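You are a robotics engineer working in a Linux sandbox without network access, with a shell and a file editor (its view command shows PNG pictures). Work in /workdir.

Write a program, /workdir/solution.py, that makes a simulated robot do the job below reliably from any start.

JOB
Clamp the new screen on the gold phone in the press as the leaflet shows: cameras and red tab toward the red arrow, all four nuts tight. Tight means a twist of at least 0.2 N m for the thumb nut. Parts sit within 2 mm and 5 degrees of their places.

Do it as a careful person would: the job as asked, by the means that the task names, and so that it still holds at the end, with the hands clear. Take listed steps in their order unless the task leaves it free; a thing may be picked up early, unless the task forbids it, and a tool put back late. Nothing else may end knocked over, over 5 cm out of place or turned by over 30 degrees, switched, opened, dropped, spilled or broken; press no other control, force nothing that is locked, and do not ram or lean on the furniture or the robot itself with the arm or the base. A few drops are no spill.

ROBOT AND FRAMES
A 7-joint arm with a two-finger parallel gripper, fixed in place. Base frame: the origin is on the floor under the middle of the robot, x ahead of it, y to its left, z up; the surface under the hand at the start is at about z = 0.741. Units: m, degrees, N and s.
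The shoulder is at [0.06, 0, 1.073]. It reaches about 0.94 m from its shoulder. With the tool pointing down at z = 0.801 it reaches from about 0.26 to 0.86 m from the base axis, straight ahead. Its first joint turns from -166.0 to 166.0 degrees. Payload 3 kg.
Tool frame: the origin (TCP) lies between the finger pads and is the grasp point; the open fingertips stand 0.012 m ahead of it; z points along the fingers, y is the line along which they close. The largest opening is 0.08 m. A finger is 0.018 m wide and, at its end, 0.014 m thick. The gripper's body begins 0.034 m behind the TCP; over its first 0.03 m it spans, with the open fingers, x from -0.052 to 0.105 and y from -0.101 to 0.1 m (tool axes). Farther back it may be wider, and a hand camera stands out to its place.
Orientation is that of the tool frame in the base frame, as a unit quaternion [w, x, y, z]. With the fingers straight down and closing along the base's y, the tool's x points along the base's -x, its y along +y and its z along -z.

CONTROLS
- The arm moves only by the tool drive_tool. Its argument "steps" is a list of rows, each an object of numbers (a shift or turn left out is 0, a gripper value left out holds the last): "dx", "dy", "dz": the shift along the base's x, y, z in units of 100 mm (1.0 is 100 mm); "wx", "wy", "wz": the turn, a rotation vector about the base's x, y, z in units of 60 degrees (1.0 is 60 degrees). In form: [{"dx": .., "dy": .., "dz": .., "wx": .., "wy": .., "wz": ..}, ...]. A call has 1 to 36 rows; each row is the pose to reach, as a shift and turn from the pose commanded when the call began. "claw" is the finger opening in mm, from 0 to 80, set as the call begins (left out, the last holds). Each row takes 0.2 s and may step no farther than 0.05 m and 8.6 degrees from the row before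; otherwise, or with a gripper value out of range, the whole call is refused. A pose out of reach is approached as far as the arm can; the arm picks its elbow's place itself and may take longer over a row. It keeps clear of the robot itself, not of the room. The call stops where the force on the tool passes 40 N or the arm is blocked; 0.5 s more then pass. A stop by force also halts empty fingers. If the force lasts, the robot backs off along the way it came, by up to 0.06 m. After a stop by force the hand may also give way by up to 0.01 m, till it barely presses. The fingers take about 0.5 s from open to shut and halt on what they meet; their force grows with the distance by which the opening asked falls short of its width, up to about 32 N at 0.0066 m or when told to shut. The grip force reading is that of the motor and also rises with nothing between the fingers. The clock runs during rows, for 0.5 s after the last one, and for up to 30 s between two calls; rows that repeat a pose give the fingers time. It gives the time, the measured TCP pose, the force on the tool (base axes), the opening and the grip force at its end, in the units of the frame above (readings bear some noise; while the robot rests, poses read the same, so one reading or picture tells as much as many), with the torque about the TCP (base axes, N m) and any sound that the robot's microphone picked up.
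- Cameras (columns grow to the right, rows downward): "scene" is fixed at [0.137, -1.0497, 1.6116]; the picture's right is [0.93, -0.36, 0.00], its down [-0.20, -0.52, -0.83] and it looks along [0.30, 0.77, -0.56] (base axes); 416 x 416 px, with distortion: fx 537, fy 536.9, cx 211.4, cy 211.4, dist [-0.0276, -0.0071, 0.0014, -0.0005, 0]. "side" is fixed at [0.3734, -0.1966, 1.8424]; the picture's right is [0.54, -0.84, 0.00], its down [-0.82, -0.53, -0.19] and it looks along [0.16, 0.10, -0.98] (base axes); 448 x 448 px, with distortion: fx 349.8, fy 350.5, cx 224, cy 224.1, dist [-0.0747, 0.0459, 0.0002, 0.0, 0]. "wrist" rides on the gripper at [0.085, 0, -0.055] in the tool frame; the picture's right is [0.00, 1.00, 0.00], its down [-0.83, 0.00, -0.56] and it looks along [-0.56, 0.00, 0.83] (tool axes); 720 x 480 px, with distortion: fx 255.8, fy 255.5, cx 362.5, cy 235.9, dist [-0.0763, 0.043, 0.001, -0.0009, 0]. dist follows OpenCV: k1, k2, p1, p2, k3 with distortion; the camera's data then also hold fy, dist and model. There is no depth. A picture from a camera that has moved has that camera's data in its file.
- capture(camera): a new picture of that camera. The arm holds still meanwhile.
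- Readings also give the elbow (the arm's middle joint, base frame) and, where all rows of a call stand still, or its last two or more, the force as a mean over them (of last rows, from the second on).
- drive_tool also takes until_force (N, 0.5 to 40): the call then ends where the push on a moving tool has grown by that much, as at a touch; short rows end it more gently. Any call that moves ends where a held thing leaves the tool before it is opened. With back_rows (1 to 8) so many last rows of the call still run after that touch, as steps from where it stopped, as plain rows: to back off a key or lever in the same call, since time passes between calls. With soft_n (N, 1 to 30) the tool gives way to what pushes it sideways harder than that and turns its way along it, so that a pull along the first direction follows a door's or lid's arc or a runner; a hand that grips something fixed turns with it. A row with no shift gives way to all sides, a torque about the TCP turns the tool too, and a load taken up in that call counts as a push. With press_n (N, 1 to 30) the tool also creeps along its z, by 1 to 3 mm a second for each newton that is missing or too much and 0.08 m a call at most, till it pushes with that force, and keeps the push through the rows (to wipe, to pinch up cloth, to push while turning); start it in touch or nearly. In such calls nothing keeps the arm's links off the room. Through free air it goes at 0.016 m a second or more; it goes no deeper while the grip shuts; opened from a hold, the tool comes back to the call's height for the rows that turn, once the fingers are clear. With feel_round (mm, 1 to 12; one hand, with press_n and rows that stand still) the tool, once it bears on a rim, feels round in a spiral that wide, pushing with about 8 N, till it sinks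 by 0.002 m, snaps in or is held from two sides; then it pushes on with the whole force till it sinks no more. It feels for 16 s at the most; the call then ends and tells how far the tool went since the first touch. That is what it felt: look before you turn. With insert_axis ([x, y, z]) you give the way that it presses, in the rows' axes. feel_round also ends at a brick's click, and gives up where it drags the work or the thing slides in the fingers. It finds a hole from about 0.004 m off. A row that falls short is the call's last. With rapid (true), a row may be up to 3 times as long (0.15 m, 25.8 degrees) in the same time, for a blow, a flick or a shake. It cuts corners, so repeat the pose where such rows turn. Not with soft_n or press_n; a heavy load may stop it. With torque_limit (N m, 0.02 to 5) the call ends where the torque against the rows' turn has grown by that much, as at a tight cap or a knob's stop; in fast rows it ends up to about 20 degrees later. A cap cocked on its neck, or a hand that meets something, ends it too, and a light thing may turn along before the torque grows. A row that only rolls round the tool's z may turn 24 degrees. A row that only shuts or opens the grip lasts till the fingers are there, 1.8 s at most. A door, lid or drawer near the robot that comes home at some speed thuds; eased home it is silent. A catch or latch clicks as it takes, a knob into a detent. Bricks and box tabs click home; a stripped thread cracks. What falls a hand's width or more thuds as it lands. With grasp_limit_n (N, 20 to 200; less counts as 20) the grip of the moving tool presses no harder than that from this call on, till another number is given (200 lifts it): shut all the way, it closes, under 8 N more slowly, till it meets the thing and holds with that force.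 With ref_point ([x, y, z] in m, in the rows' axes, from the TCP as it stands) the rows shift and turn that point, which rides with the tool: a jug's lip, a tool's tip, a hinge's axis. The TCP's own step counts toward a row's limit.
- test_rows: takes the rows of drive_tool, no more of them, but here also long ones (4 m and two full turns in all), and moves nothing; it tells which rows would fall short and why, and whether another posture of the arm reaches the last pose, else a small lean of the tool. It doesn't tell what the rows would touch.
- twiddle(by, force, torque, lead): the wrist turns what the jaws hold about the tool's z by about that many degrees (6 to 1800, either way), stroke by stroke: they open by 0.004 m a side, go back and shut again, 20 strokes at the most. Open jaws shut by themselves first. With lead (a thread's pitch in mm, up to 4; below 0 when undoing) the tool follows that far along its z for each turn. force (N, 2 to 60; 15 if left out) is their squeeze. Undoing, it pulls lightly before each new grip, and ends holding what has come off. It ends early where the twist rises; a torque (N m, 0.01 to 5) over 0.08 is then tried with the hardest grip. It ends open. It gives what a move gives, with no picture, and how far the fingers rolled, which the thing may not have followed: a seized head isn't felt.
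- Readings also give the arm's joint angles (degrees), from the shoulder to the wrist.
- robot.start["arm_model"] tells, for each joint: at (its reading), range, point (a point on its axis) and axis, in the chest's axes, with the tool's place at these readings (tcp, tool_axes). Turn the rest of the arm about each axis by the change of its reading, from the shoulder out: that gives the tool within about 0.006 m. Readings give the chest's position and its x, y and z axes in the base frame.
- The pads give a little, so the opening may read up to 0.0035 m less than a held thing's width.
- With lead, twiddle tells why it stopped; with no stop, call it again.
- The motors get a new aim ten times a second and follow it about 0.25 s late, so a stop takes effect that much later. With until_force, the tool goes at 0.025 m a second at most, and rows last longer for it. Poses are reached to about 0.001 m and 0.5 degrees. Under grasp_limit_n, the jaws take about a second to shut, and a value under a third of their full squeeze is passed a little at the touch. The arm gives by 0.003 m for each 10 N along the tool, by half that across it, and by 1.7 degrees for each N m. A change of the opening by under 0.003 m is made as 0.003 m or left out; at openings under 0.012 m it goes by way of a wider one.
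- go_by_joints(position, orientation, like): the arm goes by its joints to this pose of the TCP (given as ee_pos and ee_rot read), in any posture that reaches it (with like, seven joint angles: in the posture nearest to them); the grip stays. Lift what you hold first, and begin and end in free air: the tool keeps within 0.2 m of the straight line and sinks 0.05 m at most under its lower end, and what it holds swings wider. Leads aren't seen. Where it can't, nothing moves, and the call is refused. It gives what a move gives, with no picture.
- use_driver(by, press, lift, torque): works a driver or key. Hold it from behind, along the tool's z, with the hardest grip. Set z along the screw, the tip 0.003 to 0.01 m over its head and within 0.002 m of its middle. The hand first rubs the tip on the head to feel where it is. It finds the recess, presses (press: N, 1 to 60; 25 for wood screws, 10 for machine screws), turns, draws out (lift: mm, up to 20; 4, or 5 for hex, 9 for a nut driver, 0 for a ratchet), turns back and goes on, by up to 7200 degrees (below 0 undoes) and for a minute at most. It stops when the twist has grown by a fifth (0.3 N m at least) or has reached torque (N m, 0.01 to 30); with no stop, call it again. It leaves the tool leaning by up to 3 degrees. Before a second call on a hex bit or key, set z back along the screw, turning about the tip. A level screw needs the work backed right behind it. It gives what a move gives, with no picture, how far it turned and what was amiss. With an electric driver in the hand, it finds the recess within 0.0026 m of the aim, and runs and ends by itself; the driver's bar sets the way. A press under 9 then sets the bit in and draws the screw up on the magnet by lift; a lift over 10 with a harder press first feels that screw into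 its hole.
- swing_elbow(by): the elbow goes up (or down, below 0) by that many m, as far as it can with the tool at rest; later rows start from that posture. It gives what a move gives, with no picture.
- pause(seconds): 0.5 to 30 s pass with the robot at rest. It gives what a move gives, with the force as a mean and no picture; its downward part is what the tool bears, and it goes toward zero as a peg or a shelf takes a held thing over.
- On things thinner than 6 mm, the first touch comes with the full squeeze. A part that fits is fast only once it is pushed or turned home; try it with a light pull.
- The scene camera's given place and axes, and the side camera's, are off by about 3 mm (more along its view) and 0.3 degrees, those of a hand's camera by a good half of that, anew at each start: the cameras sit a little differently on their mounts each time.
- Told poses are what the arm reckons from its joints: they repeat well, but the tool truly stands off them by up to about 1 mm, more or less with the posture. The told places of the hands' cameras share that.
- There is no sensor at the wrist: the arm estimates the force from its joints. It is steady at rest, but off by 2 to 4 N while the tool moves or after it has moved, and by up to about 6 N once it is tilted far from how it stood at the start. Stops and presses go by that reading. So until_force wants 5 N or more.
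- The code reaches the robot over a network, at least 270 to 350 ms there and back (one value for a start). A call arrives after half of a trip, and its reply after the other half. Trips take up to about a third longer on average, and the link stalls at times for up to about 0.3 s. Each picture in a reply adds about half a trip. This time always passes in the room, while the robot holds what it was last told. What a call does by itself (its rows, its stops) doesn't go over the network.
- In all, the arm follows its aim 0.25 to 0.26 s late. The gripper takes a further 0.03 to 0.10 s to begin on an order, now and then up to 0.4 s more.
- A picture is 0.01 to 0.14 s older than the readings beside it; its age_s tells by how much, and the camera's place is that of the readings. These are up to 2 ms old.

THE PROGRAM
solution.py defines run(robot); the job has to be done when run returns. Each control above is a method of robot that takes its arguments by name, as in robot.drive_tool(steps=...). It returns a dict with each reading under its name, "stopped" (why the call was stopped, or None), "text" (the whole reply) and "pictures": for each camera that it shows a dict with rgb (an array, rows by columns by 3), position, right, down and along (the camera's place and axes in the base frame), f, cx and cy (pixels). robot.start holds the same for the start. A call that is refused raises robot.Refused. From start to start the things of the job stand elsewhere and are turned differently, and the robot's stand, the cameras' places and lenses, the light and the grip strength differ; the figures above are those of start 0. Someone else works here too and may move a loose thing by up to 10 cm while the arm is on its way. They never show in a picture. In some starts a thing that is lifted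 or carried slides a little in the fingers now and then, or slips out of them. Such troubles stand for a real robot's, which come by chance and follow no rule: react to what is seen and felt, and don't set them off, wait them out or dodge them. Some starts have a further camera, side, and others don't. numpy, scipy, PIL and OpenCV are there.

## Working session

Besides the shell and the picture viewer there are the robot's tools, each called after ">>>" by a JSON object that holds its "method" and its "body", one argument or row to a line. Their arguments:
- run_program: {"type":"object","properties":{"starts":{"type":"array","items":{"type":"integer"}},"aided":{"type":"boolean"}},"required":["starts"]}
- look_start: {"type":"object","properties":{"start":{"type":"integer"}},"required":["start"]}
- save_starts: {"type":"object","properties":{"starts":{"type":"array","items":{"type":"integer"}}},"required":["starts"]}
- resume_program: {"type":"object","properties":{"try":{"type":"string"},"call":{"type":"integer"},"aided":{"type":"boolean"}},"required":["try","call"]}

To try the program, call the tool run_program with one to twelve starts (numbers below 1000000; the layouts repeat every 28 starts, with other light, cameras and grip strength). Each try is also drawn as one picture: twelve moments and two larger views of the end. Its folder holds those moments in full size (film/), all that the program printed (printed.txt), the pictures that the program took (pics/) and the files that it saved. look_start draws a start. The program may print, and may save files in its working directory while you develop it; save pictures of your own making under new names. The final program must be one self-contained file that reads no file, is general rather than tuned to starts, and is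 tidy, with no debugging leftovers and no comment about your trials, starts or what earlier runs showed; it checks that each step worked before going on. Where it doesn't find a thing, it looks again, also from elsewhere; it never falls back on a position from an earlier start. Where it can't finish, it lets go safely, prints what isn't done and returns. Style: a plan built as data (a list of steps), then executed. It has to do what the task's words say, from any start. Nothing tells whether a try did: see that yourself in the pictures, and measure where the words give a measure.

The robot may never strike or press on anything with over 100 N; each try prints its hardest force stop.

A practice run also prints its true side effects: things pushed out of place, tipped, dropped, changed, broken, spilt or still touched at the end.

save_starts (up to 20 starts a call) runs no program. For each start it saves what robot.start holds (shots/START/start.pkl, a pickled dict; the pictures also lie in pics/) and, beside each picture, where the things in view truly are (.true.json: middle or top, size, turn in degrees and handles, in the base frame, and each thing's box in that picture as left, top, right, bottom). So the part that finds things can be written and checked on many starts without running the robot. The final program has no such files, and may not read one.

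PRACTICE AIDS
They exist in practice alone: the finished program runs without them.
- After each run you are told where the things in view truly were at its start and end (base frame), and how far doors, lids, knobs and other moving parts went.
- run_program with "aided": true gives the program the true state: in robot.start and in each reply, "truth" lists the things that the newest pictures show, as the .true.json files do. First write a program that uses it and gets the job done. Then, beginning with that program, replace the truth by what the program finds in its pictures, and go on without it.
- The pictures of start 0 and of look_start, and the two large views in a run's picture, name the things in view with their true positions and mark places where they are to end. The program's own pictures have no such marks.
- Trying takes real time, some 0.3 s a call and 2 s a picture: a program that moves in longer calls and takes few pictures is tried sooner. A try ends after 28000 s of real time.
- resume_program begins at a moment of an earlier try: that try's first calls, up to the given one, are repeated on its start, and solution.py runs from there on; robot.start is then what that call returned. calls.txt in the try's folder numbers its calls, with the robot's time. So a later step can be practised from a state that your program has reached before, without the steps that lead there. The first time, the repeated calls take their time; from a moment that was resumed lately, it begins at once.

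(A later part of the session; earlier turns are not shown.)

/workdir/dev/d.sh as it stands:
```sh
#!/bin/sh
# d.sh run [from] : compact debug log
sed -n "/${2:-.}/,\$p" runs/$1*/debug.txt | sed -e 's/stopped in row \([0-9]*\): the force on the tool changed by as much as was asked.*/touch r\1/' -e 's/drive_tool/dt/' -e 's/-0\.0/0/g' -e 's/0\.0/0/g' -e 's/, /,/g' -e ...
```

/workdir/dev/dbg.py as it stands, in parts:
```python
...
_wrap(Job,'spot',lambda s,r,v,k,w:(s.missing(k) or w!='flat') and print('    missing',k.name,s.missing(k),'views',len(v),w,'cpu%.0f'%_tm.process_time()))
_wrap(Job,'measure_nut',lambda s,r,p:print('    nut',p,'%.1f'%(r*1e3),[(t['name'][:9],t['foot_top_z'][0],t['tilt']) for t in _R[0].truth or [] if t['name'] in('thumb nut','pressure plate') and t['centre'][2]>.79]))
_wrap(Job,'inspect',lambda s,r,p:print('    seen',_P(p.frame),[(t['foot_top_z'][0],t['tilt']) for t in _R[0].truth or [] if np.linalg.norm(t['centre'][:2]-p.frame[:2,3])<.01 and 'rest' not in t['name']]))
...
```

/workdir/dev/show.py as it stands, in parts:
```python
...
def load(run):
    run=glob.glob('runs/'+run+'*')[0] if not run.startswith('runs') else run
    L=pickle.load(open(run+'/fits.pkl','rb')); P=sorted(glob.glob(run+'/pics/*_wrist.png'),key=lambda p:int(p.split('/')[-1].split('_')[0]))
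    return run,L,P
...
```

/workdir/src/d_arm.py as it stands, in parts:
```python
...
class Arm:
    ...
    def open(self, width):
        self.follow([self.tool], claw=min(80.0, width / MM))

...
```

>>> {"method": "run_program", "body": {
  "starts": [57,61,62,67,70,72,65,78],
  "aided": true
}}

```text
start 57: the program ran to its end; ended at 2603 s after 1559 calls; force stops 0; side effects: none; picture: runs/022_start57/film.png
truly, at the start (base frame, m): press base middle [0.66, 0.083, 0.78], turned -82.0 degrees; phone mould middle [0.734, 0.386, 0.755], turned 84.0 degrees; opened gold phone middle [0.462, 0.23, 0.76], turned -59.0 degrees; new screen middle [0.633, 0.346, 0.757], turned -78.0 degrees; pressure pad middle [0.528, -0.125, 0.747], turned -62.0 degrees; pressure plate middle [0.711, -0.141, 0.755], turned -96.0 degrees; rubber buffer middle [0.487, 0.088, 0.75], turned 161.0 degrees; rubber buffer middle [0.537, 0.059, 0.75], turned 76.0 degrees; rubber buffer middle [0.579, 0.219, 0.75], turned 98.0 degrees; rubber buffer middle [0.491, -0.03, 0.75], turned 94.0 degrees; thumb nut middle [0.371, 0.067, 0.747], turned -37.0 degrees; thumb nut middle [0.464, 0.04, 0.749], turned -32.0 degrees; thumb nut middle [0.517, -0.251, 0.749], turned -176.0 degrees; thumb nut middle [0.383, -0.006, 0.747], turned -51.0 degrees
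truly, at the end (base frame, m): press base middle [0.659, 0.083, 0.78], turned -82.0 degrees; phone mould middle [0.659, 0.083, 0.769], turned 98.0 degrees; opened gold phone middle [0.659, 0.083, 0.77], turned -82.0 degrees; new screen middle [0.659, 0.083, 0.776], turned -82.0 degrees; pressure pad middle [0.659, 0.083, 0.782], turned -81.0 degrees; pressure plate middle [0.659, 0.083, 0.8], turned -82.0 degrees; rubber buffer middle [0.607, 0.132, 0.803], turned 179.0 degrees; rubber buffer middle [0.696, 0.144, 0.803], turned 109.0 degrees; rubber buffer middle [0.622, 0.021, 0.803], turned 2.0 degrees; rubber buffer middle [0.711, 0.033, 0.803], turned 102.0 degrees; thumb nut middle [0.711, 0.033, 0.819], turned 19.0 degrees; thumb nut middle [0.622, 0.021, 0.819], turned -52.0 degrees; thumb nut middle [0.607, 0.132, 0.819], turned -170.0 degrees; thumb nut middle [0.696, 0.144, 0.819], turned 60.0 degrees; leaflet middle [0.895, 0.107, 0.873], turned -89.0 degrees; screen rest middle [0.633, 0.346, 0.749], turned -78.0 degrees
Trouble with the step 'tighten the four nuts crosswise': the nuts do not become tight.
Trouble with the step 'tighten the four nuts crosswise': the nuts do not become tight.
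Traceback (most recent call last):
SystemError: time cap | last: == #1524 t2548 cpu99 tighten the four nuts crosswise ['0.01', '0.07', '-0.05', '0.02', '-0.02', '-0.05', '-0.02', '0.04']

start 61: the program ran to its end; ended at 1200 s after 664 calls; force stops 1, the hardest at 40 N; side effects: none; picture: runs/022_start61/film.png
truly, at the start (base frame, m): press base middle [0.669, 0.111, 0.78], turned 180.0 degrees; phone mould middle [0.728, 0.326, 0.755], turned -71.0 degrees; opened gold phone middle [0.518, 0.221, 0.76], turned -87.0 degrees; new screen middle [0.62, 0.311, 0.757], turned -89.0 degrees; pressure pad middle [0.497, -0.152, 0.747], turned -108.0 degrees; pressure plate middle [0.701, -0.158, 0.755], turned -94.0 degrees; rubber buffer middle [0.536, 0.072, 0.75], turned -149.0 degrees; rubber buffer middle [0.703, -0.053, 0.75], turned -169.0 degrees; rubber buffer middle [0.609, -0.086, 0.75], turned -14.0 degrees; rubber buffer middle [0.476, 0.011, 0.75], turned -121.0 degrees; thumb nut middle [0.569, -0.003, 0.749], turned 59.0 degrees; thumb nut middle [0.451, 0.115, 0.747], turned 149.0 degrees; thumb nut middle [0.694, 0.0, 0.749], turned -154.0 degrees; thumb nut middle [0.738, -0.31, 0.749], turned 68.0 degrees; phone rest middle [0.518, 0.221, 0.749], turned -87.0 degrees; screen spray middle [0.543, 0.715, 0.793], turned -90.0 degrees
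truly, at the end (base frame, m): press base middle [0.67, 0.11, 0.78], turned -180.0 degrees; phone mould middle [0.67, 0.11, 0.77], turned -180.0 degrees; opened gold phone middle [0.67, 0.11, 0.771], turned -180.0 degrees; new screen middle [0.67, 0.11, 0.776], turned -180.0 degrees; pressure pad middle [0.67, 0.11, 0.783], turned 180.0 degrees; pressure plate middle [0.67, 0.11, 0.801], turned -180.0 degrees; rubber buffer middle [0.726, 0.065, 0.804], turned -132.0 degrees; rubber buffer middle [0.614, 0.154, 0.804], turned -170.0 degrees; rubber buffer middle [0.726, 0.155, 0.804], turned 5.0 degrees; rubber buffer middle [0.614, 0.065, 0.804], turned -120.0 degrees; thumb nut middle [0.726, 0.065, 0.82], turned 173.0 degrees; thumb nut middle [0.726, 0.155, 0.82], turned 35.0 degrees; thumb nut middle [0.696, -0.001, 0.749], turned -153.0 degrees; thumb nut middle [0.614, 0.065, 0.82], turned 136.0 degrees; leaflet middle [0.9, 0.037, 0.873], turned -90.0 degrees; phone rest middle [0.518, 0.221, 0.749], turned -87.0 degrees
Trouble with the step 'set the mould on the two pins': the arm was stopped (stopped in row 3: the held thing left the tool; the commanded pose is now 
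Dragged screen [704.2, 317.2, 740.8] y-87.3 t0.0
Dragged screen [715.4, 308.3, 740.8] y-88.3 t0.0
Trouble with the step 'screw a nut onto post 3': the arm was stopped (stopped in row 3: the force on the tool passed its limit at 40 N (the readings a
Trouble with the step 'screw a nut onto post 4': the base is not where it was.
Trouble with the step 'screw a nut onto post 4': the base is not where it was.
Trouble with the step 'screw a nut onto post 4': the base is not where it was.
Trouble with the step 'screw a nut onto post 4': the base is not where it was.
Trouble with the step 'screw a nut onto post 4': the base is not where it was.
Not done: screw a nut onto post 4; tighten the four nuts crosswise; take the hand away. | last: == #640 t1158 cpu76 screw a nut onto post 4 []

start 62: the program ran to its end; ended at 1676 s after 927 calls; force stops 1, the hardest at 40 N; side effects: none; picture: runs/022_start62/film.png
truly, at the start (base frame, m): press base middle [0.588, 0.566, 0.78], turned -46.0 degrees; phone mould middle [0.442, 0.707, 0.755], turned 135.0 degrees; opened gold phone middle [0.284, 0.595, 0.76], turned -42.0 degrees; new screen middle [0.31, 0.686, 0.757], turned -39.0 degrees; pressure pad middle [0.552, 0.326, 0.747], turned -45.0 degrees; pressure plate middle [0.73, 0.402, 0.755], turned -40.0 degrees; rubber buffer middle [0.504, 0.48, 0.75], turned 30.0 degrees; rubber buffer middle [0.301, 0.488, 0.748], turned -96.0 degrees; rubber buffer middle [0.365, 0.548, 0.75], turned -57.0 degrees; rubber buffer middle [0.224, 0.526, 0.748], turned 22.0 degrees; thumb nut middle [0.34, 0.383, 0.747], turned 74.0 degrees; thumb nut middle [0.439, 0.559, 0.749], turned 130.0 degrees; thumb nut middle [0.597, 0.181, 0.747], turned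 -147.0 degrees; thumb nut middle [0.5, 0.287, 0.747], turned 168.0 degrees; phone rest middle [0.284, 0.595, 0.749], turned -42.0 degrees
truly, at the end (base frame, m): press base middle [0.558, 0.537, 0.78], turned -46.0 degrees; phone mould middle [0.558, 0.537, 0.77], turned 134.0 degrees; opened gold phone middle [0.559, 0.537, 0.77], turned -46.0 degrees; new screen middle [0.558, 0.537, 0.776], turned -46.0 degrees; pressure pad middle [0.559, 0.537, 0.782], turned -46.0 degrees; pressure plate middle [0.558, 0.537, 0.8], turned -46.0 degrees; rubber buffer middle [0.564, 0.465, 0.803], turned 40.0 degrees; rubber buffer middle [0.487, 0.546, 0.803], turned -109.0 degrees; rubber buffer middle [0.551, 0.608, 0.803], turned -60.0 degrees; rubber buffer middle [0.629, 0.528, 0.803], turned 11.0 degrees; thumb nut middle [0.487, 0.546, 0.819], turned 161.0 degrees; thumb nut middle [0.564, 0.465, 0.819], turned -133.0 degrees; thumb nut middle [0.629, 0.528, 0.819], turned 119.0 degrees; thumb nut middle [0.552, 0.608, 0.819], turned -149.0 degrees; leaflet middle [0.662, 0.747, 0.873], turned -46.0 degrees; phone rest middle [0.284, 0.595, 0.749], turned -42.0 degrees
Trouble with the step 'put a buffer on post 3': the base is not where it was.
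Trouble with the step 'put a buffer on post 3': the base is not where it was.
The screen is clamped on the phone, and all four nuts are tight. | last: == #925 t1673 cpu101 take the hand away ['0.12', '0.14', '0.11', '0.13', '0.10', '0.13', '0.08', '0.17']

start 67: the program ran to its end; ended at 2601 s after 1580 calls; force stops 0; side effects: none; picture: runs/022_start67/film.png
truly, at the start (base frame, m): press base middle [0.535, 0.589, 0.78], turned -43.0 degrees; phone mould middle [0.342, 0.779, 0.755], turned 133.0 degrees; opened gold phone middle [0.215, 0.592, 0.76], turned -54.0 degrees; new screen middle [0.32, 0.633, 0.757], turned -33.0 degrees; pressure pad middle [0.462, 0.37, 0.747], turned 98.0 degrees; pressure plate middle [0.798, 0.447, 0.755], turned 48.0 degrees; rubber buffer middle [0.44, 0.71, 0.75], turned 2.0 degrees; rubber buffer middle [0.285, 0.504, 0.748], turned 81.0 degrees; rubber buffer middle [0.471, 0.503, 0.75], turned -104.0 degrees; rubber buffer middle [0.596, 0.255, 0.75], turned -88.0 degrees; thumb nut middle [0.62, 0.453, 0.749], turned -77.0 degrees; thumb nut middle [0.37, 0.492, 0.749], turned 151.0 degrees; thumb nut middle [0.408, 0.451, 0.749], turned -134.0 degrees; thumb nut middle [0.676, 0.503, 0.749], turned -9.0 degrees
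truly, at the end (base frame, m): press base middle [0.527, 0.554, 0.78], turned -46.0 degrees; phone mould middle [0.527, 0.554, 0.77], turned -46.0 degrees; opened gold phone middle [0.528, 0.554, 0.77], turned -46.0 degrees; new screen middle [0.527, 0.554, 0.776], turned -46.0 degrees; pressure pad middle [0.527, 0.554, 0.782], turned 135.0 degrees; pressure plate middle [0.527, 0.554, 0.8], turned 134.0 degrees; rubber buffer middle [0.534, 0.482, 0.803], turned 123.0 degrees; rubber buffer middle [0.455, 0.562, 0.803], turned 71.0 degrees; rubber buffer middle [0.52, 0.625, 0.803], turned -70.0 degrees; rubber buffer middle [0.598, 0.545, 0.803], turned -68.0 degrees; thumb nut middle [0.52, 0.625, 0.819], turned 117.0 degrees; thumb nut middle [0.598, 0.545, 0.819], turned -153.0 degrees; thumb nut middle [0.456, 0.562, 0.819], turned -61.0 degrees; thumb nut middle [0.534, 0.482, 0.819], turned 45.0 degrees; leaflet middle [0.655, 0.747, 0.873], turned -45.0 degrees; screen rest middle [0.32, 0.633, 0.749], turned -33.0 degrees
Trouble with the step 'bring the press within reach': the arm was stopped (stopped in row 3: the held thing left the tool; the commanded pose is now t
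Trouble with the step 'tighten the four nuts crosswise': the nuts do not become tight.
Trouble with the step 'tighten the four nuts crosswise': the nuts do not become tight.
Traceback (most recent call last):
SystemError: time cap | last: == #1532 t2530 cpu117 tighten the four nuts crosswise ['0.07', '0.04', '-0.02', '0.03', '0.10', '0.11', '0.08', '0.06']

start 70: the program ran to its end; ended at 1774 s after 979 calls; force stops 0; side effects: none; picture: runs/022_start70/film.png
truly, at the start (base frame, m): press base middle [0.502, 0.632, 0.78], turned -49.0 degrees; phone mould middle [0.354, 0.796, 0.755], turned -42.0 degrees; opened gold phone middle [0.186, 0.682, 0.76], turned -43.0 degrees; new screen middle [0.234, 0.761, 0.757], turned -53.0 degrees; pressure pad middle [0.541, 0.334, 0.747], turned 40.0 degrees; pressure plate middle [0.646, 0.469, 0.755], turned -48.0 degrees; rubber buffer middle [0.286, 0.669, 0.75], turned -62.0 degrees; rubber buffer middle [0.377, 0.6, 0.75], turned -56.0 degrees; rubber buffer middle [0.321, 0.559, 0.75], turned 122.0 degrees; rubber buffer middle [0.376, 0.261, 0.748], turned -178.0 degrees; thumb nut middle [0.365, 0.512, 0.749], turned -124.0 degrees; thumb nut middle [0.484, 0.387, 0.749], turned -54.0 degrees; thumb nut middle [0.396, 0.373, 0.747], turned 72.0 degrees; thumb nut middle [0.25, 0.601, 0.749], turned -112.0 degrees
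truly, at the end (base frame, m): press base middle [0.503, 0.576, 0.78], turned -48.0 degrees; phone mould middle [0.503, 0.576, 0.77], turned -48.0 degrees; opened gold phone middle [0.504, 0.576, 0.771], turned -48.0 degrees; new screen middle [0.503, 0.576, 0.776], turned -48.0 degrees; pressure pad middle [0.503, 0.576, 0.782], turned 131.0 degrees; pressure plate middle [0.502, 0.577, 0.8], turned -48.0 degrees; rubber buffer middle [0.573, 0.565, 0.803], turned -105.0 degrees; rubber buffer middle [0.498, 0.648, 0.804], turned -14.0 degrees; rubber buffer middle [0.507, 0.505, 0.803], turned 66.0 degrees; rubber buffer middle [0.431, 0.587, 0.803], turned 174.0 degrees; thumb nut middle [0.507, 0.505, 0.819], turned -38.0 degrees; thumb nut middle [0.498, 0.648, 0.819], turned -46.0 degrees; thumb nut middle [0.432, 0.587, 0.819], turned 97.0 degrees; thumb nut middle [0.574, 0.565, 0.819], turned -155.0 degrees; leaflet middle [0.608, 0.804, 0.873], turned -45.0 degrees; phone rest middle [0.186, 0.682, 0.749], turned -43.0 degrees
Trouble with the step 'bring the press within reach': the arm does not reach a pose.
Trouble with the step 'lay the screen on the phone, red tab toward the arrow': the arm was stopped (stopped in row 4: the held thing left the tool; th
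Trouble with the step 'put a buffer on post 3': the base is not where it was.
The screen is clamped on the phone, and all four nuts are tight. | last: == #977 t1771 cpu111 take the hand away ['0.14', '0.10', '0.23', '0.12', '0.06', '0.11', '0.15', '0.09']

start 72: the program ran to its end; ended at 478 s after 240 calls; force stops 0; side effects: none; picture: runs/022_start72/film.png
truly, at the start (base frame, m): press base middle [0.595, 0.583, 0.78], turned -35.0 degrees; phone mould middle [0.469, 0.75, 0.755], turned -28.0 degrees; opened gold phone middle [0.295, 0.631, 0.76], turned -28.0 degrees; new screen middle [0.356, 0.711, 0.757], turned -39.0 degrees; pressure pad middle [0.648, 0.35, 0.747], turned -45.0 degrees; pressure plate middle [0.763, 0.456, 0.755], turned -36.0 degrees; rubber buffer middle [0.481, 0.531, 0.75], turned 180.0 degrees; rubber buffer middle [0.55, 0.319, 0.75], turned -42.0 degrees; rubber buffer middle [0.749, 0.31, 0.75], turned -70.0 degrees; rubber buffer middle [0.574, 0.457, 0.75], turned -40.0 degrees; thumb nut middle [0.458, 0.487, 0.749], turned -161.0 degrees; thumb nut middle [0.636, 0.271, 0.749], turned -108.0 degrees; thumb nut middle [0.713, 0.241, 0.749], turned -177.0 degrees; thumb nut middle [0.509, 0.276, 0.747], turned -125.0 degrees
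truly, at the end (base frame, m): press base middle [0.513, 0.578, 0.78], turned -39.0 degrees; phone mould middle [0.469, 0.75, 0.755], turned -28.0 degrees; opened gold phone middle [0.295, 0.631, 0.76], turned -28.0 degrees; new screen middle [0.356, 0.711, 0.757], turned -39.0 degrees; pressure pad middle [0.648, 0.35, 0.747], turned -45.0 degrees; pressure plate middle [0.763, 0.456, 0.755], turned -36.0 degrees; rubber buffer middle [0.391, 0.519, 0.75], turned 148.0 degrees; rubber buffer middle [0.55, 0.319, 0.75], turned -42.0 degrees; rubber buffer middle [0.749, 0.31, 0.75], turned -70.0 degrees; rubber buffer middle [0.507, 0.423, 0.75], turned -54.0 degrees; thumb nut middle [0.445, 0.418, 0.748], turned 179.0 degrees; thumb nut middle [0.636, 0.271, 0.749], turned -108.0 degrees; thumb nut middle [0.713, 0.241, 0.749], turned -177.0 degrees; thumb nut middle [0.509, 0.276, 0.747], turned -125.0 degrees; leaflet middle [0.747, 0.738, 0.873], turned -45.0 degrees; screen spray middle [0.019, 0.96, 0.793], turned -45.0 degrees
Trouble with the step 'bring the press within reach': the arm does not reach a pose.
Trouble with the step 'set the mould on the two pins': there is no free place for the mould.
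Trouble with the step 'set the mould on the two pins': there is no free place for the mould.
Trouble with the step 'set the mould on the two pins': there is no free place for the mould.
Trouble with the step 'set the mould on the two pins': there is no free place for the mould.
Trouble with the step 'set the mould on the two pins': there is no free place for the mould.
Not done: set the mould on the two pins; lay the phone in the mould, cameras toward the arrow; lean; lay the screen on the phone, red tab toward the a | last: == #234 t452 cpu102 set the mould on the two pins []

start 65: the program ran to its end; ended at 1053 s after 558 calls; force stops 1, the hardest at 40 N; side effects: none; picture: runs/022_start65/film.png
truly, at the start (base frame, m): press base middle [0.689, -0.058, 0.78], turned 0.0 degrees; phone mould middle [0.757, 0.267, 0.755], turned -77.0 degrees; opened gold phone middle [0.488, 0.167, 0.759], turned -70.0 degrees; new screen middle [0.619, 0.128, 0.757], turned -88.0 degrees; pressure pad middle [0.62, -0.194, 0.747], turned 15.0 degrees; pressure plate middle [0.815, -0.334, 0.755], turned -155.0 degrees; rubber buffer middle [0.785, 0.076, 0.75], turned 160.0 degrees; rubber buffer middle [0.481, 0.068, 0.748], turned -133.0 degrees; rubber buffer middle [0.717, 0.091, 0.75], turned -82.0 degrees; rubber buffer middle [0.388, -0.211, 0.748], turned -151.0 degrees; thumb nut middle [0.767, -0.198, 0.749], turned 120.0 degrees; thumb nut middle [0.575, -0.28, 0.749], turned 9.0 degrees; thumb nut middle [0.56, -0.036, 0.749], turned 95.0 degrees; thumb nut middle [0.493, -0.135, 0.747], turned -88.0 degrees; phone rest middle [0.488, 0.167, 0.748], turned -70.0 degrees; screen rest middle [0.619, 0.128, 0.749], turned -88.0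 degrees
truly, at the end (base frame, m): press base middle [0.688, -0.058, 0.78], turned 0.0 degrees; phone mould middle [0.688, -0.058, 0.77], turned 180.0 degrees; opened gold phone middle [0.688, -0.058, 0.771], turned 0.0 degrees; new screen middle [0.688, -0.058, 0.776], turned 0.0 degrees; pressure pad middle [0.687, -0.058, 0.783], turned 0.0 degrees; pressure plate middle [0.688, -0.058, 0.801], turned 180.0 degrees; rubber buffer middle [0.744, -0.103, 0.804], turned 176.0 degrees; rubber buffer middle [0.632, -0.103, 0.804], turned -151.0 degrees; rubber buffer middle [0.632, -0.013, 0.804], turned -113.0 degrees; rubber buffer middle [0.744, -0.013, 0.804], turned -123.0 degrees; thumb nut middle [0.767, -0.199, 0.749], turned 120.0 degrees; thumb nut middle [0.744, -0.013, 0.82], turned -65.0 degrees; thumb nut middle [0.56, -0.036, 0.749], turned 95.0 degrees; thumb nut middle [0.632, -0.103, 0.82], turned -2.0 degrees; leaflet middle [0.936, 0.005, 0.873], turned -91.0 degrees; screen rest middle [0.619, 0.128, 0.749], turned -88.0 degrees
Trouble with the step 'put a buffer on post 1': the base is not where it was.
Trouble with the step 'screw a nut onto post 3': the base is not where it was.
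Trouble with the step 'screw a nut onto post 3': the base is not where it was.
Trouble with the step 'screw a nut onto post 3': the base is not where it was.
Trouble with the step 'screw a nut onto post 3': the base is not where it was.
Trouble with the step 'screw a nut onto post 3': the base is not where it was.
Not done: screw a nut onto post 3; screw a nut onto post 4; tighten the four nuts crosswise; take the hand away. | last: == #535 t1004 cpu70 screw a nut onto post 3 []

start 78: the program ran to its end; ended at 351 s after 152 calls; force stops 0; side effects: none; picture: runs/022_start78/film.png
truly, at the start (base frame, m): press base middle [0.665, 0.109, 0.78], turned -163.0 degrees; phone mould middle [0.778, 0.422, 0.755], turned -76.0 degrees; opened gold phone middle [0.544, 0.293, 0.76], turned -68.0 degrees; new screen middle [0.67, 0.368, 0.757], turned -99.0 degrees; pressure pad middle [0.576, -0.081, 0.747], turned -118.0 degrees; pressure plate middle [0.754, -0.157, 0.755], turned 2.0 degrees; rubber buffer middle [0.815, 0.205, 0.75], turned -14.0 degrees; rubber buffer middle [0.567, 0.392, 0.75], turned -160.0 degrees; rubber buffer middle [0.467, 0.187, 0.748], turned -141.0 degrees; rubber buffer middle [0.812, 0.151, 0.75], turned 96.0 degrees; thumb nut middle [0.437, 0.021, 0.747], turned 15.0 degrees; thumb nut middle [0.675, 0.257, 0.749], turned -123.0 degrees; thumb nut middle [0.526, 0.176, 0.749], turned 54.0 degrees; thumb nut middle [0.813, 0.086, 0.749], turned 135.0 degrees; screen rest middle [0.67, 0.368, 0.749], turned -99.0 degrees
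truly, at the end (base frame, m): press base middle [0.665, 0.109, 0.78], turned -163.0 degrees; phone mould middle [0.778, 0.422, 0.755], turned -76.0 degrees; opened gold phone middle [0.544, 0.293, 0.76], turned -68.0 degrees; new screen middle [0.67, 0.368, 0.757], turned -99.0 degrees; pressure pad middle [0.576, -0.081, 0.747], turned -118.0 degrees; pressure plate middle [0.754, -0.157, 0.755], turned 2.0 degrees; rubber buffer middle [0.815, 0.205, 0.75], turned -14.0 degrees; rubber buffer middle [0.567, 0.392, 0.75], turned -160.0 degrees; rubber buffer middle [0.467, 0.187, 0.748], turned -141.0 degrees; rubber buffer middle [0.812, 0.151, 0.75], turned 96.0 degrees; thumb nut middle [0.437, 0.021, 0.747], turned 15.0 degrees; thumb nut middle [0.675, 0.257, 0.749], turned -123.0 degrees; thumb nut middle [0.526, 0.176, 0.749], turned 54.0 degrees; thumb nut middle [0.798, 0.019, 0.749], turned 138.0 degrees; leaflet middle [0.949, 0.15, 0.873], turned -91.0 degrees
Trouble with the step 'clear the room round the press': the nut is not in the fingers.
Trouble with the step 'set the mould on the two pins': there is no free place for the mould.
Trouble with the step 'set the mould on the two pins': there is no free place for the mould.
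Trouble with the step 'set the mould on the two pins': there is no free place for the mould.
Trouble with the step 'set the mould on the two pins': there is no free place for the mould.
Trouble with the step 'set the mould on the two pins': there is no free place for the mould.
Not done: set the mould on the two pins; lay the phone in the mould, cameras toward the arrow; lean; lay the screen on the phone, red tab toward the a | last: == #146 t326 cpu130 set the mould on the two pins []
```

```bash
cd /workdir; for s in 57 62 67 70; do echo S$s; grep "^    hard" runs/022_start$s/debug.txt | awk '{printf "%s%s",$3,(NR%4?" ":" | ")} END{print "grip",$NF}'; done; dev/d.sh 022_start57 "tighten the" | grep "^nut\|^hard" | head -40 | cut -c1-150 | sed -e "s/('thumb nut',/(/g;s/'pressure ',/P/g"
```

```text
S57
-0.14 -0.24 -0.20 -0.13 | -0.15 -0.01 -0.11 -0.20 | -0.18 0.14 0.06 -0.01 | -0.05 0.06 0.07 0.08 | 0.02 0.03 0.10 0.11 | 0.04 0.04 0.04 -0.07 | 0.02 0.07 0.07 -0.00 | -0.04 0.10 0.07 0.06 | 0.01 0.13 0.12 0.00 | 0.02 0.03 0.06 0.02 | 0.00 0.03 0.08 0.02 | -0.04 -0.12 -0.01 0.05 | -0.06 -0.10 0.01 0.07 | -0.05 0.02 -0.02 -0.05 | -0.02 0.04 grip 33.9
S62
0.07 0.06 -0.01 0.07 | 0.07 0.04 0.10 0.19 | 0.14 0.09 0.15 0.08 | 0.12 0.14 0.11 0.13 | 0.10 0.13 0.08 0.17 | grip 19.7
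S67
-0.05 -0.01 0.14 0.02 | -0.03 0.10 0.06 0.01 | 0.06 0.06 0.01 0.04 | 0.09 -0.03 0.15 0.06 | 0.10 0.08 0.06 0.16 | 0.04 0.05 0.05 0.13 | 0.08 0.10 0.01 0.11 | 0.06 0.18 0.07 0.13 | 0.13 0.04 0.08 0.17 | 0.17 0.09 0.10 0.07 | 0.06 0.08 0.06 0.02 | 0.11 0.16 0.05 -0.04 | 0.07 0.04 -0.05 0.07 | 0.04 -0.02 0.03 0.10 | 0.11 0.08 0.06 grip 19.9
S70
0.01 0.08 0.10 0.10 | 0.02 0.07 0.05 0.11 | 0.09 0.17 0.06 0.13 | 0.14 0.16 0.11 0.13 | 0.14 0.10 0.23 0.12 | 0.06 0.11 0.15 0.09 | grip 26.7
nut 0 72.0 [(P0.788,0),(0.814,0),(0.813,0),(0.812,0),(0.813,0)]
hard 0 -0.14 [0.1,-0.21,-0.19,-0.2,-0.19,-0.14] grip 33.9
nut 1 70.8 [(P0.788,0),(0.813,0),(0.813,0),(0.812,0),(0.813,0)]
hard 1 -0.24 [-0.2,-0.25,-0.17,-0.33,-0.2,-0.27] grip 33.9
nut 2 71.3 [(P0.787,0),(0.813,0),(0.813,0),(0.812,0),(0.813,0)]
hard 2 -0.20 [-0.34,01,-0.21,-0.3,07,-0.26] grip 34.4
nut 3 71.2 [(P0.788,0),(0.813,0),(0.813,0),(0.812,0),(0.812,0)]
hard 3 -0.13 [-0.14,09,09,-0.14,-0.11,-0.19] grip 33.7
nut 0 72.2 [(P0.788,0),(0.813,0),(0.812,0),(0.812,0),(0.812,0)]
hard 0 -0.15 [-0.38,-0.1,-0.12,-0.25,04,01] grip 33.9
nut 1 70.4 [(P0.788,0),(0.813,0),(0.812,0),(0.812,0),(0.812,0)]
hard 1 01 [01,-0.21,09,0.2,08,04] grip 0.1
nut 2 71.2 [(P0.787,1),(0.813,0),(0.812,0),(0.811,0),(0.812,0)]
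hard 2 -0.11 [-0.14,-0.14,-0.15,0,01,-0.19] grip 34.2
nut 3 70.7 [(P0.787,0),(0.813,0),(0.812,0),(0.811,0),(0.812,0)]
hard 3 -0.20 [-0.17,-0.37,-0.17,-0.25,-0.13,09] grip 34.1
nut 0 71.3 [(P0.787,0),(0.813,0),(0.812,0),(0.811,0),(0.812,0)]
hard 0 -0.18 [-0.19,09,-0.3,-0.21,-0.24,04] grip 0.1
nut 1 69.7 [(P0.787,0),(0.812,0),(0.812,0),(0.811,0),(0.812,0)]
hard 1 0.14 [0.18,0.23,0.23,01,0.11,0.1] grip 33.9
nut 2 70.6 [(P0.787,0),(0.812,0),(0.812,0),(0.811,0),(0.812,0)]
hard 2 06 [-0.14,04,0.1,05,0.32,04] grip 33.8
nut 3 70.1 [(P0.787,0),(0.812,0),(0.812,0),(0.811,0),(0.811,0)]
hard 3 01 [-0.2,-0.14,0.11,-0.13,0.2,09] grip 34.6
nut 0 71.0 [(P0.787,0),(0.812,0),(0.811,0),(0.811,0),(0.811,0)]
hard 0 05 [-0.1,0,-0.12,07,02,-0.17] grip 34.1
nut 1 69.6 [(P0.787,0),(0.812,0),(0.811,0),(0.811,0),(0.811,0)]
hard 1 06 [0,0.26,0.11,06,01,06] grip 34.2
nut 2 69.9 [(P0.787,0),(0.812,0),(0.811,0),(0.811,0),(0.811,0)]
hard 2 07 [03,0.15,0.24,0.28,-0.29,01] grip 34.2
nut 3 69.9 [(P0.787,0),(0.812,0),(0.811,0),(0.811,0),(0.811,0)]
hard 3 08 [01,0.41,0.14,03,-0.13,01] grip 34.1
nut 0 70.4 [(P0.787,0),(0.812,0),(0.811,0),(0.811,0),(0.811,0)]
hard 0 02 [-0.37,02,-0.16,0.11,0.3,0.24] grip 33.9
nut 1 69.5 [(P0.787,0),(0.811,0),(0.811,0),(0.811,0),(0.811,0)]
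hard 1 03 [0.28,08,-0.17,-0.27,0.14,0.12] grip 33.3
nut 2 69.8 [(P0.787,0),(0.811,0),(0.811,0),(0.811,0),(0.811,0)]
hard 2 0.10 [06,0.23,0.27,0.37,-0.15,03] grip 34.1
nut 3 69.6 [(P0.787,0),(0.811,0),(0.811,0),(0.811,0),(0.811,0)]
hard 3 0.11 [0.11,0.18,02,0.39,0.23,-0.23] grip 33.7
```

```bash
cd /workdir && cat > dev/t21.py <<'E'
import pickle,sys,numpy as np,glob
for r in sys.argv[1:]:
    L=pickle.load(open(glob.glob('runs/'+r)[0]+'/fits.pkl','rb')); H={}
    for e in L:
        if e[0]!='measure_nut' or not e[6]: continue
        T=[t for t in e[6] if t['name']=='thumb nut' and np.linalg.norm(t['centre'][:2]-e[5][:2,3])<.01]
        if not T: continue
        k=next((k for k in H if np.linalg.norm(np.array(k)-e[5][:2,3])<.03),tuple(e[5][:2,3])); H.setdefault(k,[]).append((T[0]['yaw'],T[0]['foot_top_z'][0])); last=T[0]
    print(r)
    for k,v in H.items(): print('  ',[int((a[0]-b[0]+20)%360-20) for a,b in zip(v,v[1:])],v[-1][1])
print(last)
E
python3 dev/t21.py 022_start57 022_start62 022_start67 022_start70; python3 - <<'E'
import pickle,glob,numpy as np
for r in sorted(glob.glob('runs/02[12]*')):
    J=pickle.load(open(r+'/joints.pkl','rb')); g=[round(j[6]) for j in J if j[6]>5]; print(r,np.percentile(g,[10,50,90,100]))
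E
```

```text
022_start57
   [6, -1, 181, 180, 180, 180, 166, 11, 2, 2, 1, 1, 1, 0, 1, 1] 0.811
   [179, 0, -1, 180, 179, 89, 2, 1, 0, 1, 1, 0, 1, 1, 0, 1, 0] 0.811
   [3, 0, 180, 180, 135, 1, 0, 0, 0, 0, 0, 0, 1, 0, 0] 0.811
   [2, 0, 180, 180, 162, 87, 25, 0, 0, 0, 1, 0, 0, 0, 0] 0.811
022_start62
   [166, 0, 180, 179, 178, 17] 0.811
   [5, 0, 180, 181, 124, 25] 0.811
   [178, 0, 180, 164, 35, 9] 0.811
   [179, 0, 178, 127, 26, 24] 0.811
022_start67
   [-5, 0, 178, 173, 144, 54, 10, 6, 0, 1, 2, 1, 0, 1, 0, 1] 0.811
   [180, 0, 180, 163, 0, 1, 11, 11, 1, 2, 2, 1, 0, 1, 1, 1] 0.811
   [184, 2, 0, 164, 15, 32, 1, 1, 0, 0, 0, 1, 0, 0, 1, 0, 0] 0.811
   [-1, 0, 180, 180, 125, 26, 19, 8, 2, 1, 2, 1, 1, 1, 1] 0.811
022_start70
   [-7, 0, 180, 179, 180, 89, 22] 0.811
   [181, 1, 180, 163, 88, 1, 1] 0.811
   [180, 0, 175, 169, 88, 0, 0] 0.812
   [-2, 4, 155, 41, 5, 5, 0] 0.811
{'name': 'thumb nut', 'centre': [0.507, 0.505, 0.819], 'size': [0.027, 0.026, 0.015], 'yaw': -32.0, 'tilt': 0, 'foot_top_z': [0.811, 0.826]}
runs/021_start57 [18. 20. 20. 21.]
runs/021_start58 [16. 18. 18. 19.]
runs/021_start61 [17. 20. 21. 22.]
runs/022_start57 [19.8 34.  34.  35. ]
runs/022_start61 [18. 20. 36. 37.]
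runs/022_start62 [21. 21. 21. 22.]
runs/022_start65 [17. 19. 24. 25.]
runs/022_start67 [20. 20. 20. 21.]
runs/022_start70 [16. 27. 27. 28.]
runs/022_start72 [17. 24. 25. 25.]Traceback (most recent call last):
  File "<stdin>", line 3, in <module>
    return _quantile_unchecked(
        a, q, axis, out, overwrite_input, method, keepdims, weights)
    return _ureduce(a,
                    func=_quantile_ureduce_func,
    ...<5 lines>...
                    overwrite_input=overwrite_input,
                    method=method)
    r = func(a, **kwargs)
    result = _quantile(arr,
                       quantiles=q,
    ...<2 lines>...
                       out=out,
                       weights=wgt)
    slices_having_nans = np.isnan(arr[-1, ...])
                                  ~~~^^^^^^^^^
IndexError: index -1 is out of bounds for axis 0 with size 0
```

```bash
cd /workdir && ls && wc -l src/*.py && cat mk.sh && cat src/a_head.py src/b_shape.py
```

```text
dev
mk.sh
pics
runs
shots
solution.py
src
src_v1
start0
view
   84 src/a_head.py
  230 src/b_shape.py
  335 src/c_vision.py
  209 src/d_arm.py
  273 src/e_bench.py
  241 src/f_job.py
  267 src/g_job.py
   37 src/z_plan.py
 1676 total
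#!/bin/sh
cat src/*.py "$@" > solution.py && python3 -c "import ast;ast.parse(open('solution.py').read())"
"""Clamp a new screen on the gold phone in the press, in the leaflet's order.

Lengths are in metres and angles in degrees. A pose is a 4 x 4 matrix. The frame of a part has
its origin in the middle of its underside, x along its length and z up. On the press base, the
phone and the screen, -x is the end with the arrow, the cameras and the red tab.
"""
import copy
import itertools
from contextlib import suppress
from dataclasses import dataclass
from typing import NamedTuple

import cv2
import numpy as np
from scipy import ndimage
from scipy.spatial import ConvexHull
from scipy.spatial.transform import Rotation

MM = 0.001
UP = np.array([0.0, 0.0, 1.0])


class Trouble(Exception):
    """A step did not work out."""


# ---------------------------------------------------------------------------------------------
# Poses
# ---------------------------------------------------------------------------------------------

def pose(position=(0, 0, 0), turn=(0, 0, 0)):
    """The pose with this position and rotation vector."""
    result = np.eye(4)
    result[:3, :3] = Rotation.from_rotvec(turn, degrees=True).as_matrix()
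    result[:3, 3] = position
    return result


def level(position, heading=0.0):
    return pose(position, (0, 0, heading))


def inverse(frame):
    return np.linalg.inv(frame)


def apply(frame, points):
    return np.asarray(points) @ frame[:3, :3].T + frame[:3, 3]


def shifted(frame, shift):
    return pose(shift) @ frame


def turn_between(first, second):
    """The rotation vector, in the outer frame's axes, that turns the first pose into the second."""
    return Rotation.from_matrix(second[:3, :3] @ first[:3, :3].T).as_rotvec(degrees=True)


def gap_between(first, second):
    return np.linalg.norm(second[:3, 3] - first[:3, 3])


def yaw_of(frame):
    return np.degrees(np.arctan2(frame[1, 0], frame[0, 0]))


def tilt_of(frame):
    return np.degrees(np.arccos(np.clip(frame[2, 2], -1, 1)))


def levelled(frame, height=0.0):
    """The pose made upright about the point at this height on its axis."""
    return level(apply(frame, height * UP) - height * UP, yaw_of(frame))


def wrap(angle, period=360.0):
    return (angle + period / 2) % period - period / 2


def unit(vectors):
    return vectors / np.linalg.norm(vectors, axis=-1, keepdims=True)


# ---------------------------------------------------------------------------------------------
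# Shapes of the parts
# ---------------------------------------------------------------------------------------------

# Mixes of red, green and blue that are higher inside a contour than outside it.
ANY = (0.0, 0.0, 0.0)
DARK = (-0.58, -0.58, -0.58)
LIGHT = (0.58, 0.58, 0.58)
BLUE = (-0.3, -0.7, 1.0)
YELLOW = (0.9, 0.0, -0.9)
GREEN = (-0.4, 1.0, -0.6)
RED = (1.0, -0.7, -0.3)


def oblong(length, width, radius=0.0, at=(0, 0)):
    """The corners of a rounded rectangle, counter-clockwise, in millimetres."""
    corners = []
    for quarter, sign in enumerate(((1, 1), (-1, 1), (-1, -1), (1, -1))):
        centre = np.multiply(sign, (length / 2 - radius, width / 2 - radius)) + at
        for angle in (quarter + np.linspace(0, 1, 6 if radius else 1)) * np.pi / 2:
            corners.append(centre + radius * np.array([np.cos(angle), np.sin(angle)]))
    return np.array(corners)


def circle(diameter, at=(0, 0), sides=24):
    angles = np.arange(sides) * 2 * np.pi / sides
    return np.c_[np.cos(angles), np.sin(angles)] * diameter / 2 + at


class Shape:
    """Convex solids, with the edges along which a picture of them is measured."""

    def __init__(self, spacing=2.3):
        self.solids, self.corners, self.edges, self.spacing = [], [], [], spacing

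    def solid(self, corners):
        corners = np.asarray(corners) * MM
        self.corners.append(corners)
        self.solids.append(np.unique(ConvexHull(corners).equations.round(8), axis=0))
        return self

    def line(self, start, end, colour, is_mark):
        length = np.linalg.norm(end - start)
        count = max(1, round(length / self.spacing))
        for share in (np.arange(count) + 0.5) / count:
            point = (start + share * (end - start)) * MM
            self.edges.append(np.r_[point, (end - start) / length, colour, is_mark])

    def contour(self, outline, height, colour, is_mark=True):
        """A level contour, counter-clockwise as it is seen.

        A mark counts wherever it shows, any other contour only as silhouette.
        """
        ring = np.c_[outline, np.full(len(outline), height)]
        for start, end in zip(ring, np.roll(ring, -1, axis=0)):
            self.line(start, end, colour, is_mark)
        return self

    def prism(self, outline, bottom, top, colour=None):
        """An upright solid. With a colour, its silhouette is measured too."""
        self.solid([(x, y, z) for x, y in outline for z in (bottom, top)])
        if colour is not None:
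            self.contour(outline, top, colour, False).contour(outline, bottom, colour, False)
            for corner in outline:
                self.line(np.r_[corner, bottom], np.r_[corner, top], colour, False)
        return self

    def depth(self, frame, origin, rays):
        """How far along each ray the shape at this pose is met; infinite where it is not."""
        origin, rays = apply(inverse(frame), origin), rays @ frame[:3, :3]
        nearest = np.full(len(rays), np.inf)
        for planes in self.solids:
            rate = rays @ planes[:, :3].T + 1e-12
            reach = -(planes[:, :3] @ origin + planes[:, 3]) / rate
            enter = np.where(rate < 0, reach, 0).max(axis=1)
            leave = np.where(rate > 0, reach, np.inf).min(axis=1)
            nearest = np.where(enter < leave, np.minimum(nearest, enter), nearest)
        return nearest


def hand_shape(opening):
    """The fingers and the gripper's body in the tool frame, drawn a little large."""
    shape, half = Shape(), opening / MM / 2
    for side in (-1, 1):
        shape.solid([(x, side * (half + y), z) for x in (-11, 11)
                     for y, z in ((-1.5, 13), (15, 13), (-1.5, -10), (21, -10))])
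        shape.solid([(x, side * (half + y), z) for x in (-13, 13)
                     for y, z in ((-1, -8), (19, -6), (-1, -36), (30, -36))])
    return shape.prism(oblong(44, 210), -100, -33)


FIRM, GENTLE = 200, 20          # limits of the grip force
SIGNS = np.array([(1, 1), (-1, -1), (-1, 1), (1, -1)])
POSTS = SIGNS * (56, 45)


def base_shape():
    shape = Shape().prism(oblong(180, 124, 7.5), 0, 15)
    shape.contour(oblong(180, 124, 7.5), 15, ANY, is_mark=False)
    shape.contour([(-87.5, 0), (-74, -13.6), (-74, 13.6)], 15, RED)
    for post in POSTS:
        shape.prism(circle(6, post, 12), 15, 76.5).contour(circle(10.6, post, 12), 17.7, LIGHT)
    return shape


def covered_base_shape():
    """The plate hides most of the base, so the posts over it are measured too."""
    shape = Shape().prism(oblong(180, 124, 7.5), 0, 15)
    shape.contour(oblong(180, 124, 7.5), 15, ANY, is_mark=False)
    for post in POSTS:
        shape.prism(circle(5.6, post, 12), 56, 76.3, ANY)
    return shape


def mould_shape():
    shape = Shape().prism(oblong(135.2, 44), 1, 10.3, BLUE)
    for sign in SIGNS:
        shape.prism(oblong(23.2, 18.8, at=sign * (56, 25.1)), 1, 10.3, BLUE)
        shape.prism(oblong(23.2, 4.8, at=sign * (56, 32.1)), 1, 26.2, BLUE)
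        shape.prism(oblong(4.8, 18.8, at=sign * (65.2, 25.1)), 1, 26.2, BLUE)
    for x in (-44, 44):
        shape.contour(circle(6.4, (x, 0), 16), 10.3, DARK)
    return shape


def phone_shape():
    shape = Shape().prism(oblong(124.2, 58.4, 7.7), 0, 7.5)
    shape.contour(oblong(124.2, 58.4, 7.7), 7.5, ANY, is_mark=False)
    for length, width, at in ((51.4, 38.3, (11.1, 0)), (16.4, 26.3, (-29.7, 7)),
                              (11.9, 20.3, (50.5, 0))):
        shape.contour(oblong(length, width, at=at), 7.5, LIGHT)
    for y in (2.4, -12.7):
        shape.contour(circle(8.5, (-49.4, y), 12), 7.5, DARK)
    return shape


def screen_shape():
    shape = Shape().prism(oblong(123.9, 57.6, 7.8), 0, 3)
    shape.contour(oblong(123.9, 57.6, 7.8), 3, ANY, is_mark=False)
    return shape.contour(oblong(14, 23.3, 3, (-53, 0)), 3, RED)


def pad_shape():
    return Shape().prism(oblong(123.4, 57.4, 8), 1.2, 9.4, YELLOW)


def plate_shape():
    shape = Shape().prism(oblong(144, 116, 6), 0, 8).prism(oblong(60, 15.5, 2.5), 8, 26)
    shape.contour(oblong(144, 116, 6), 8, ANY, is_mark=False)
    for post in POSTS:
        shape.contour(circle(6.9, post, 16), 8, DARK)
    return shape


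def buffer_shape():
    shape, hole = Shape(1).prism(circle(17.7), 1.3, 15.5, GREEN), circle(6.5, sides=16)
    return shape.contour(hole, 15.5, DARK).contour(hole[::-1], 1.3, DARK)


def nut_shape():
    shape = Shape(1.5).prism(circle(26.9), 5.9, 14.4, YELLOW).prism(circle(16), 0, 6, YELLOW)
    return shape.contour(circle(6), 15.1, DARK).contour(circle(6.3)[::-1], 0, DARK)


def leaflet_shape():
    """The sheet, with the origin in the middle of its lower edge and z out of its face."""
    outline = oblong(420, 297, at=(0, 150))
    return Shape().prism(outline, -10, 0).contour(outline, 0, LIGHT)


@dataclass(frozen=True, eq=False)
class Kind:
    """What a part looks like and how it is handled. The lengths are in millimetres."""
    name: str
    shape: Shape
    period: int                 # the turn after which it is the same again; 0 for a round part
    hues: tuple                 # of the patch by which it is spotted; empty for a dark patch
    patch: tuple                # that patch's length, width and height over the underside
    usual_share: float = 0.9    # of its edge points that agree with a right fit
    red_mark: tuple = ()
    tilts: tuple = ()           # at which a round part can come to rest after a fall
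    grips: tuple = ()           # (x, y, z, heading, width)
    force: int = FIRM
    seat: float = 0             # the height of its underside in the press
    hover: float = 20           # how far over the seat it is lined up
    fall: float = 5             # from how far over the seat it is guided home when let go

    @property
    def turns(self):
        return [level((0, 0, 0), turn) for turn in range(0, 360, self.period or 15)]

    def middle(self, frame):
        return apply(frame, self.patch[2] * MM * UP)

    def apart(self, frame, other):
        """Whether two parts of this kind can lie at these poses."""
        return np.linalg.norm(self.middle(frame) - self.middle(other)) > 0.7 * self.patch[1] * MM

    def bottom(self, frame):
        return apply(frame, np.vstack(self.shape.corners))[:, 2].min()


def grips_across(height, width, step, headings=(0,)):
    return tuple((step * x, 0, height, heading, width) for x in range(-2, 3) for heading in headings)


BRACKET_GRIPS = tuple((65.2 * x, 17.5 * y, 26, 90, 4.8) for x, y in SIGNS)

COVERED_BASE = covered_base_shape()
LEAFLET = leaflet_shape()
WALL = Shape().prism(oblong(1400, 60, at=(0, 205)), 0, 500)
REST_HEIGHT = 14 * MM
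REST = Shape().prism(oblong(104, 46), -REST_HEIGHT / MM, 0)
BASE = Kind("press base", base_shape(), 360, (), (180, 124, 15), red_mark=(-79, 0, 15))
MOULD = Kind("mould", mould_shape(), 180, (207, 240), (135, 69, 15), 0.8,
             grips=grips_across(13.5, 44, 12) + BRACKET_GRIPS, seat=15)
PHONE = Kind("phone", phone_shape(), 360, (33, 178), (121, 55, 7),
             grips=grips_across(10, 58.4, 11, (0, 180)), seat=25.3)
SCREEN = Kind("screen", screen_shape(), 360, (), (124, 58, 3), red_mark=(-53, 0, 3),
              grips=grips_across(11, 57.6, 11, (0, 180)), force=GENTLE, seat=33.3)
PAD = Kind("pad", pad_shape(), 180, (18, 36), (123, 57, 8), 0.8,
           grips=grips_across(14, 57.4, 11), force=GENTLE, seat=36)
PLATE = Kind("plate", plate_shape(), 180, (), (60, 18, 20), 0.85,
             grips=grips_across(22, 15.5, 10) + ((0, 0, 22, 90, 60),), seat=46, hover=37, fall=24)
BUFFER = Kind("buffer", buffer_shape(), 0, (105, 170), (20, 18, 9), 0.8, tilts=(90,),
              grips=((0, 0, 15.5, 0, 17.7),), force=GENTLE, seat=54, hover=29, fall=18)
NUT = Kind("nut", nut_shape(), 0, (35, 65), (28, 21, 10), 0.75, tilts=(47, 90, 180),
           grips=((0, 0, 15.5, 0, 26.9),), force=GENTLE, seat=75.5, hover=8, fall=1.2)
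```

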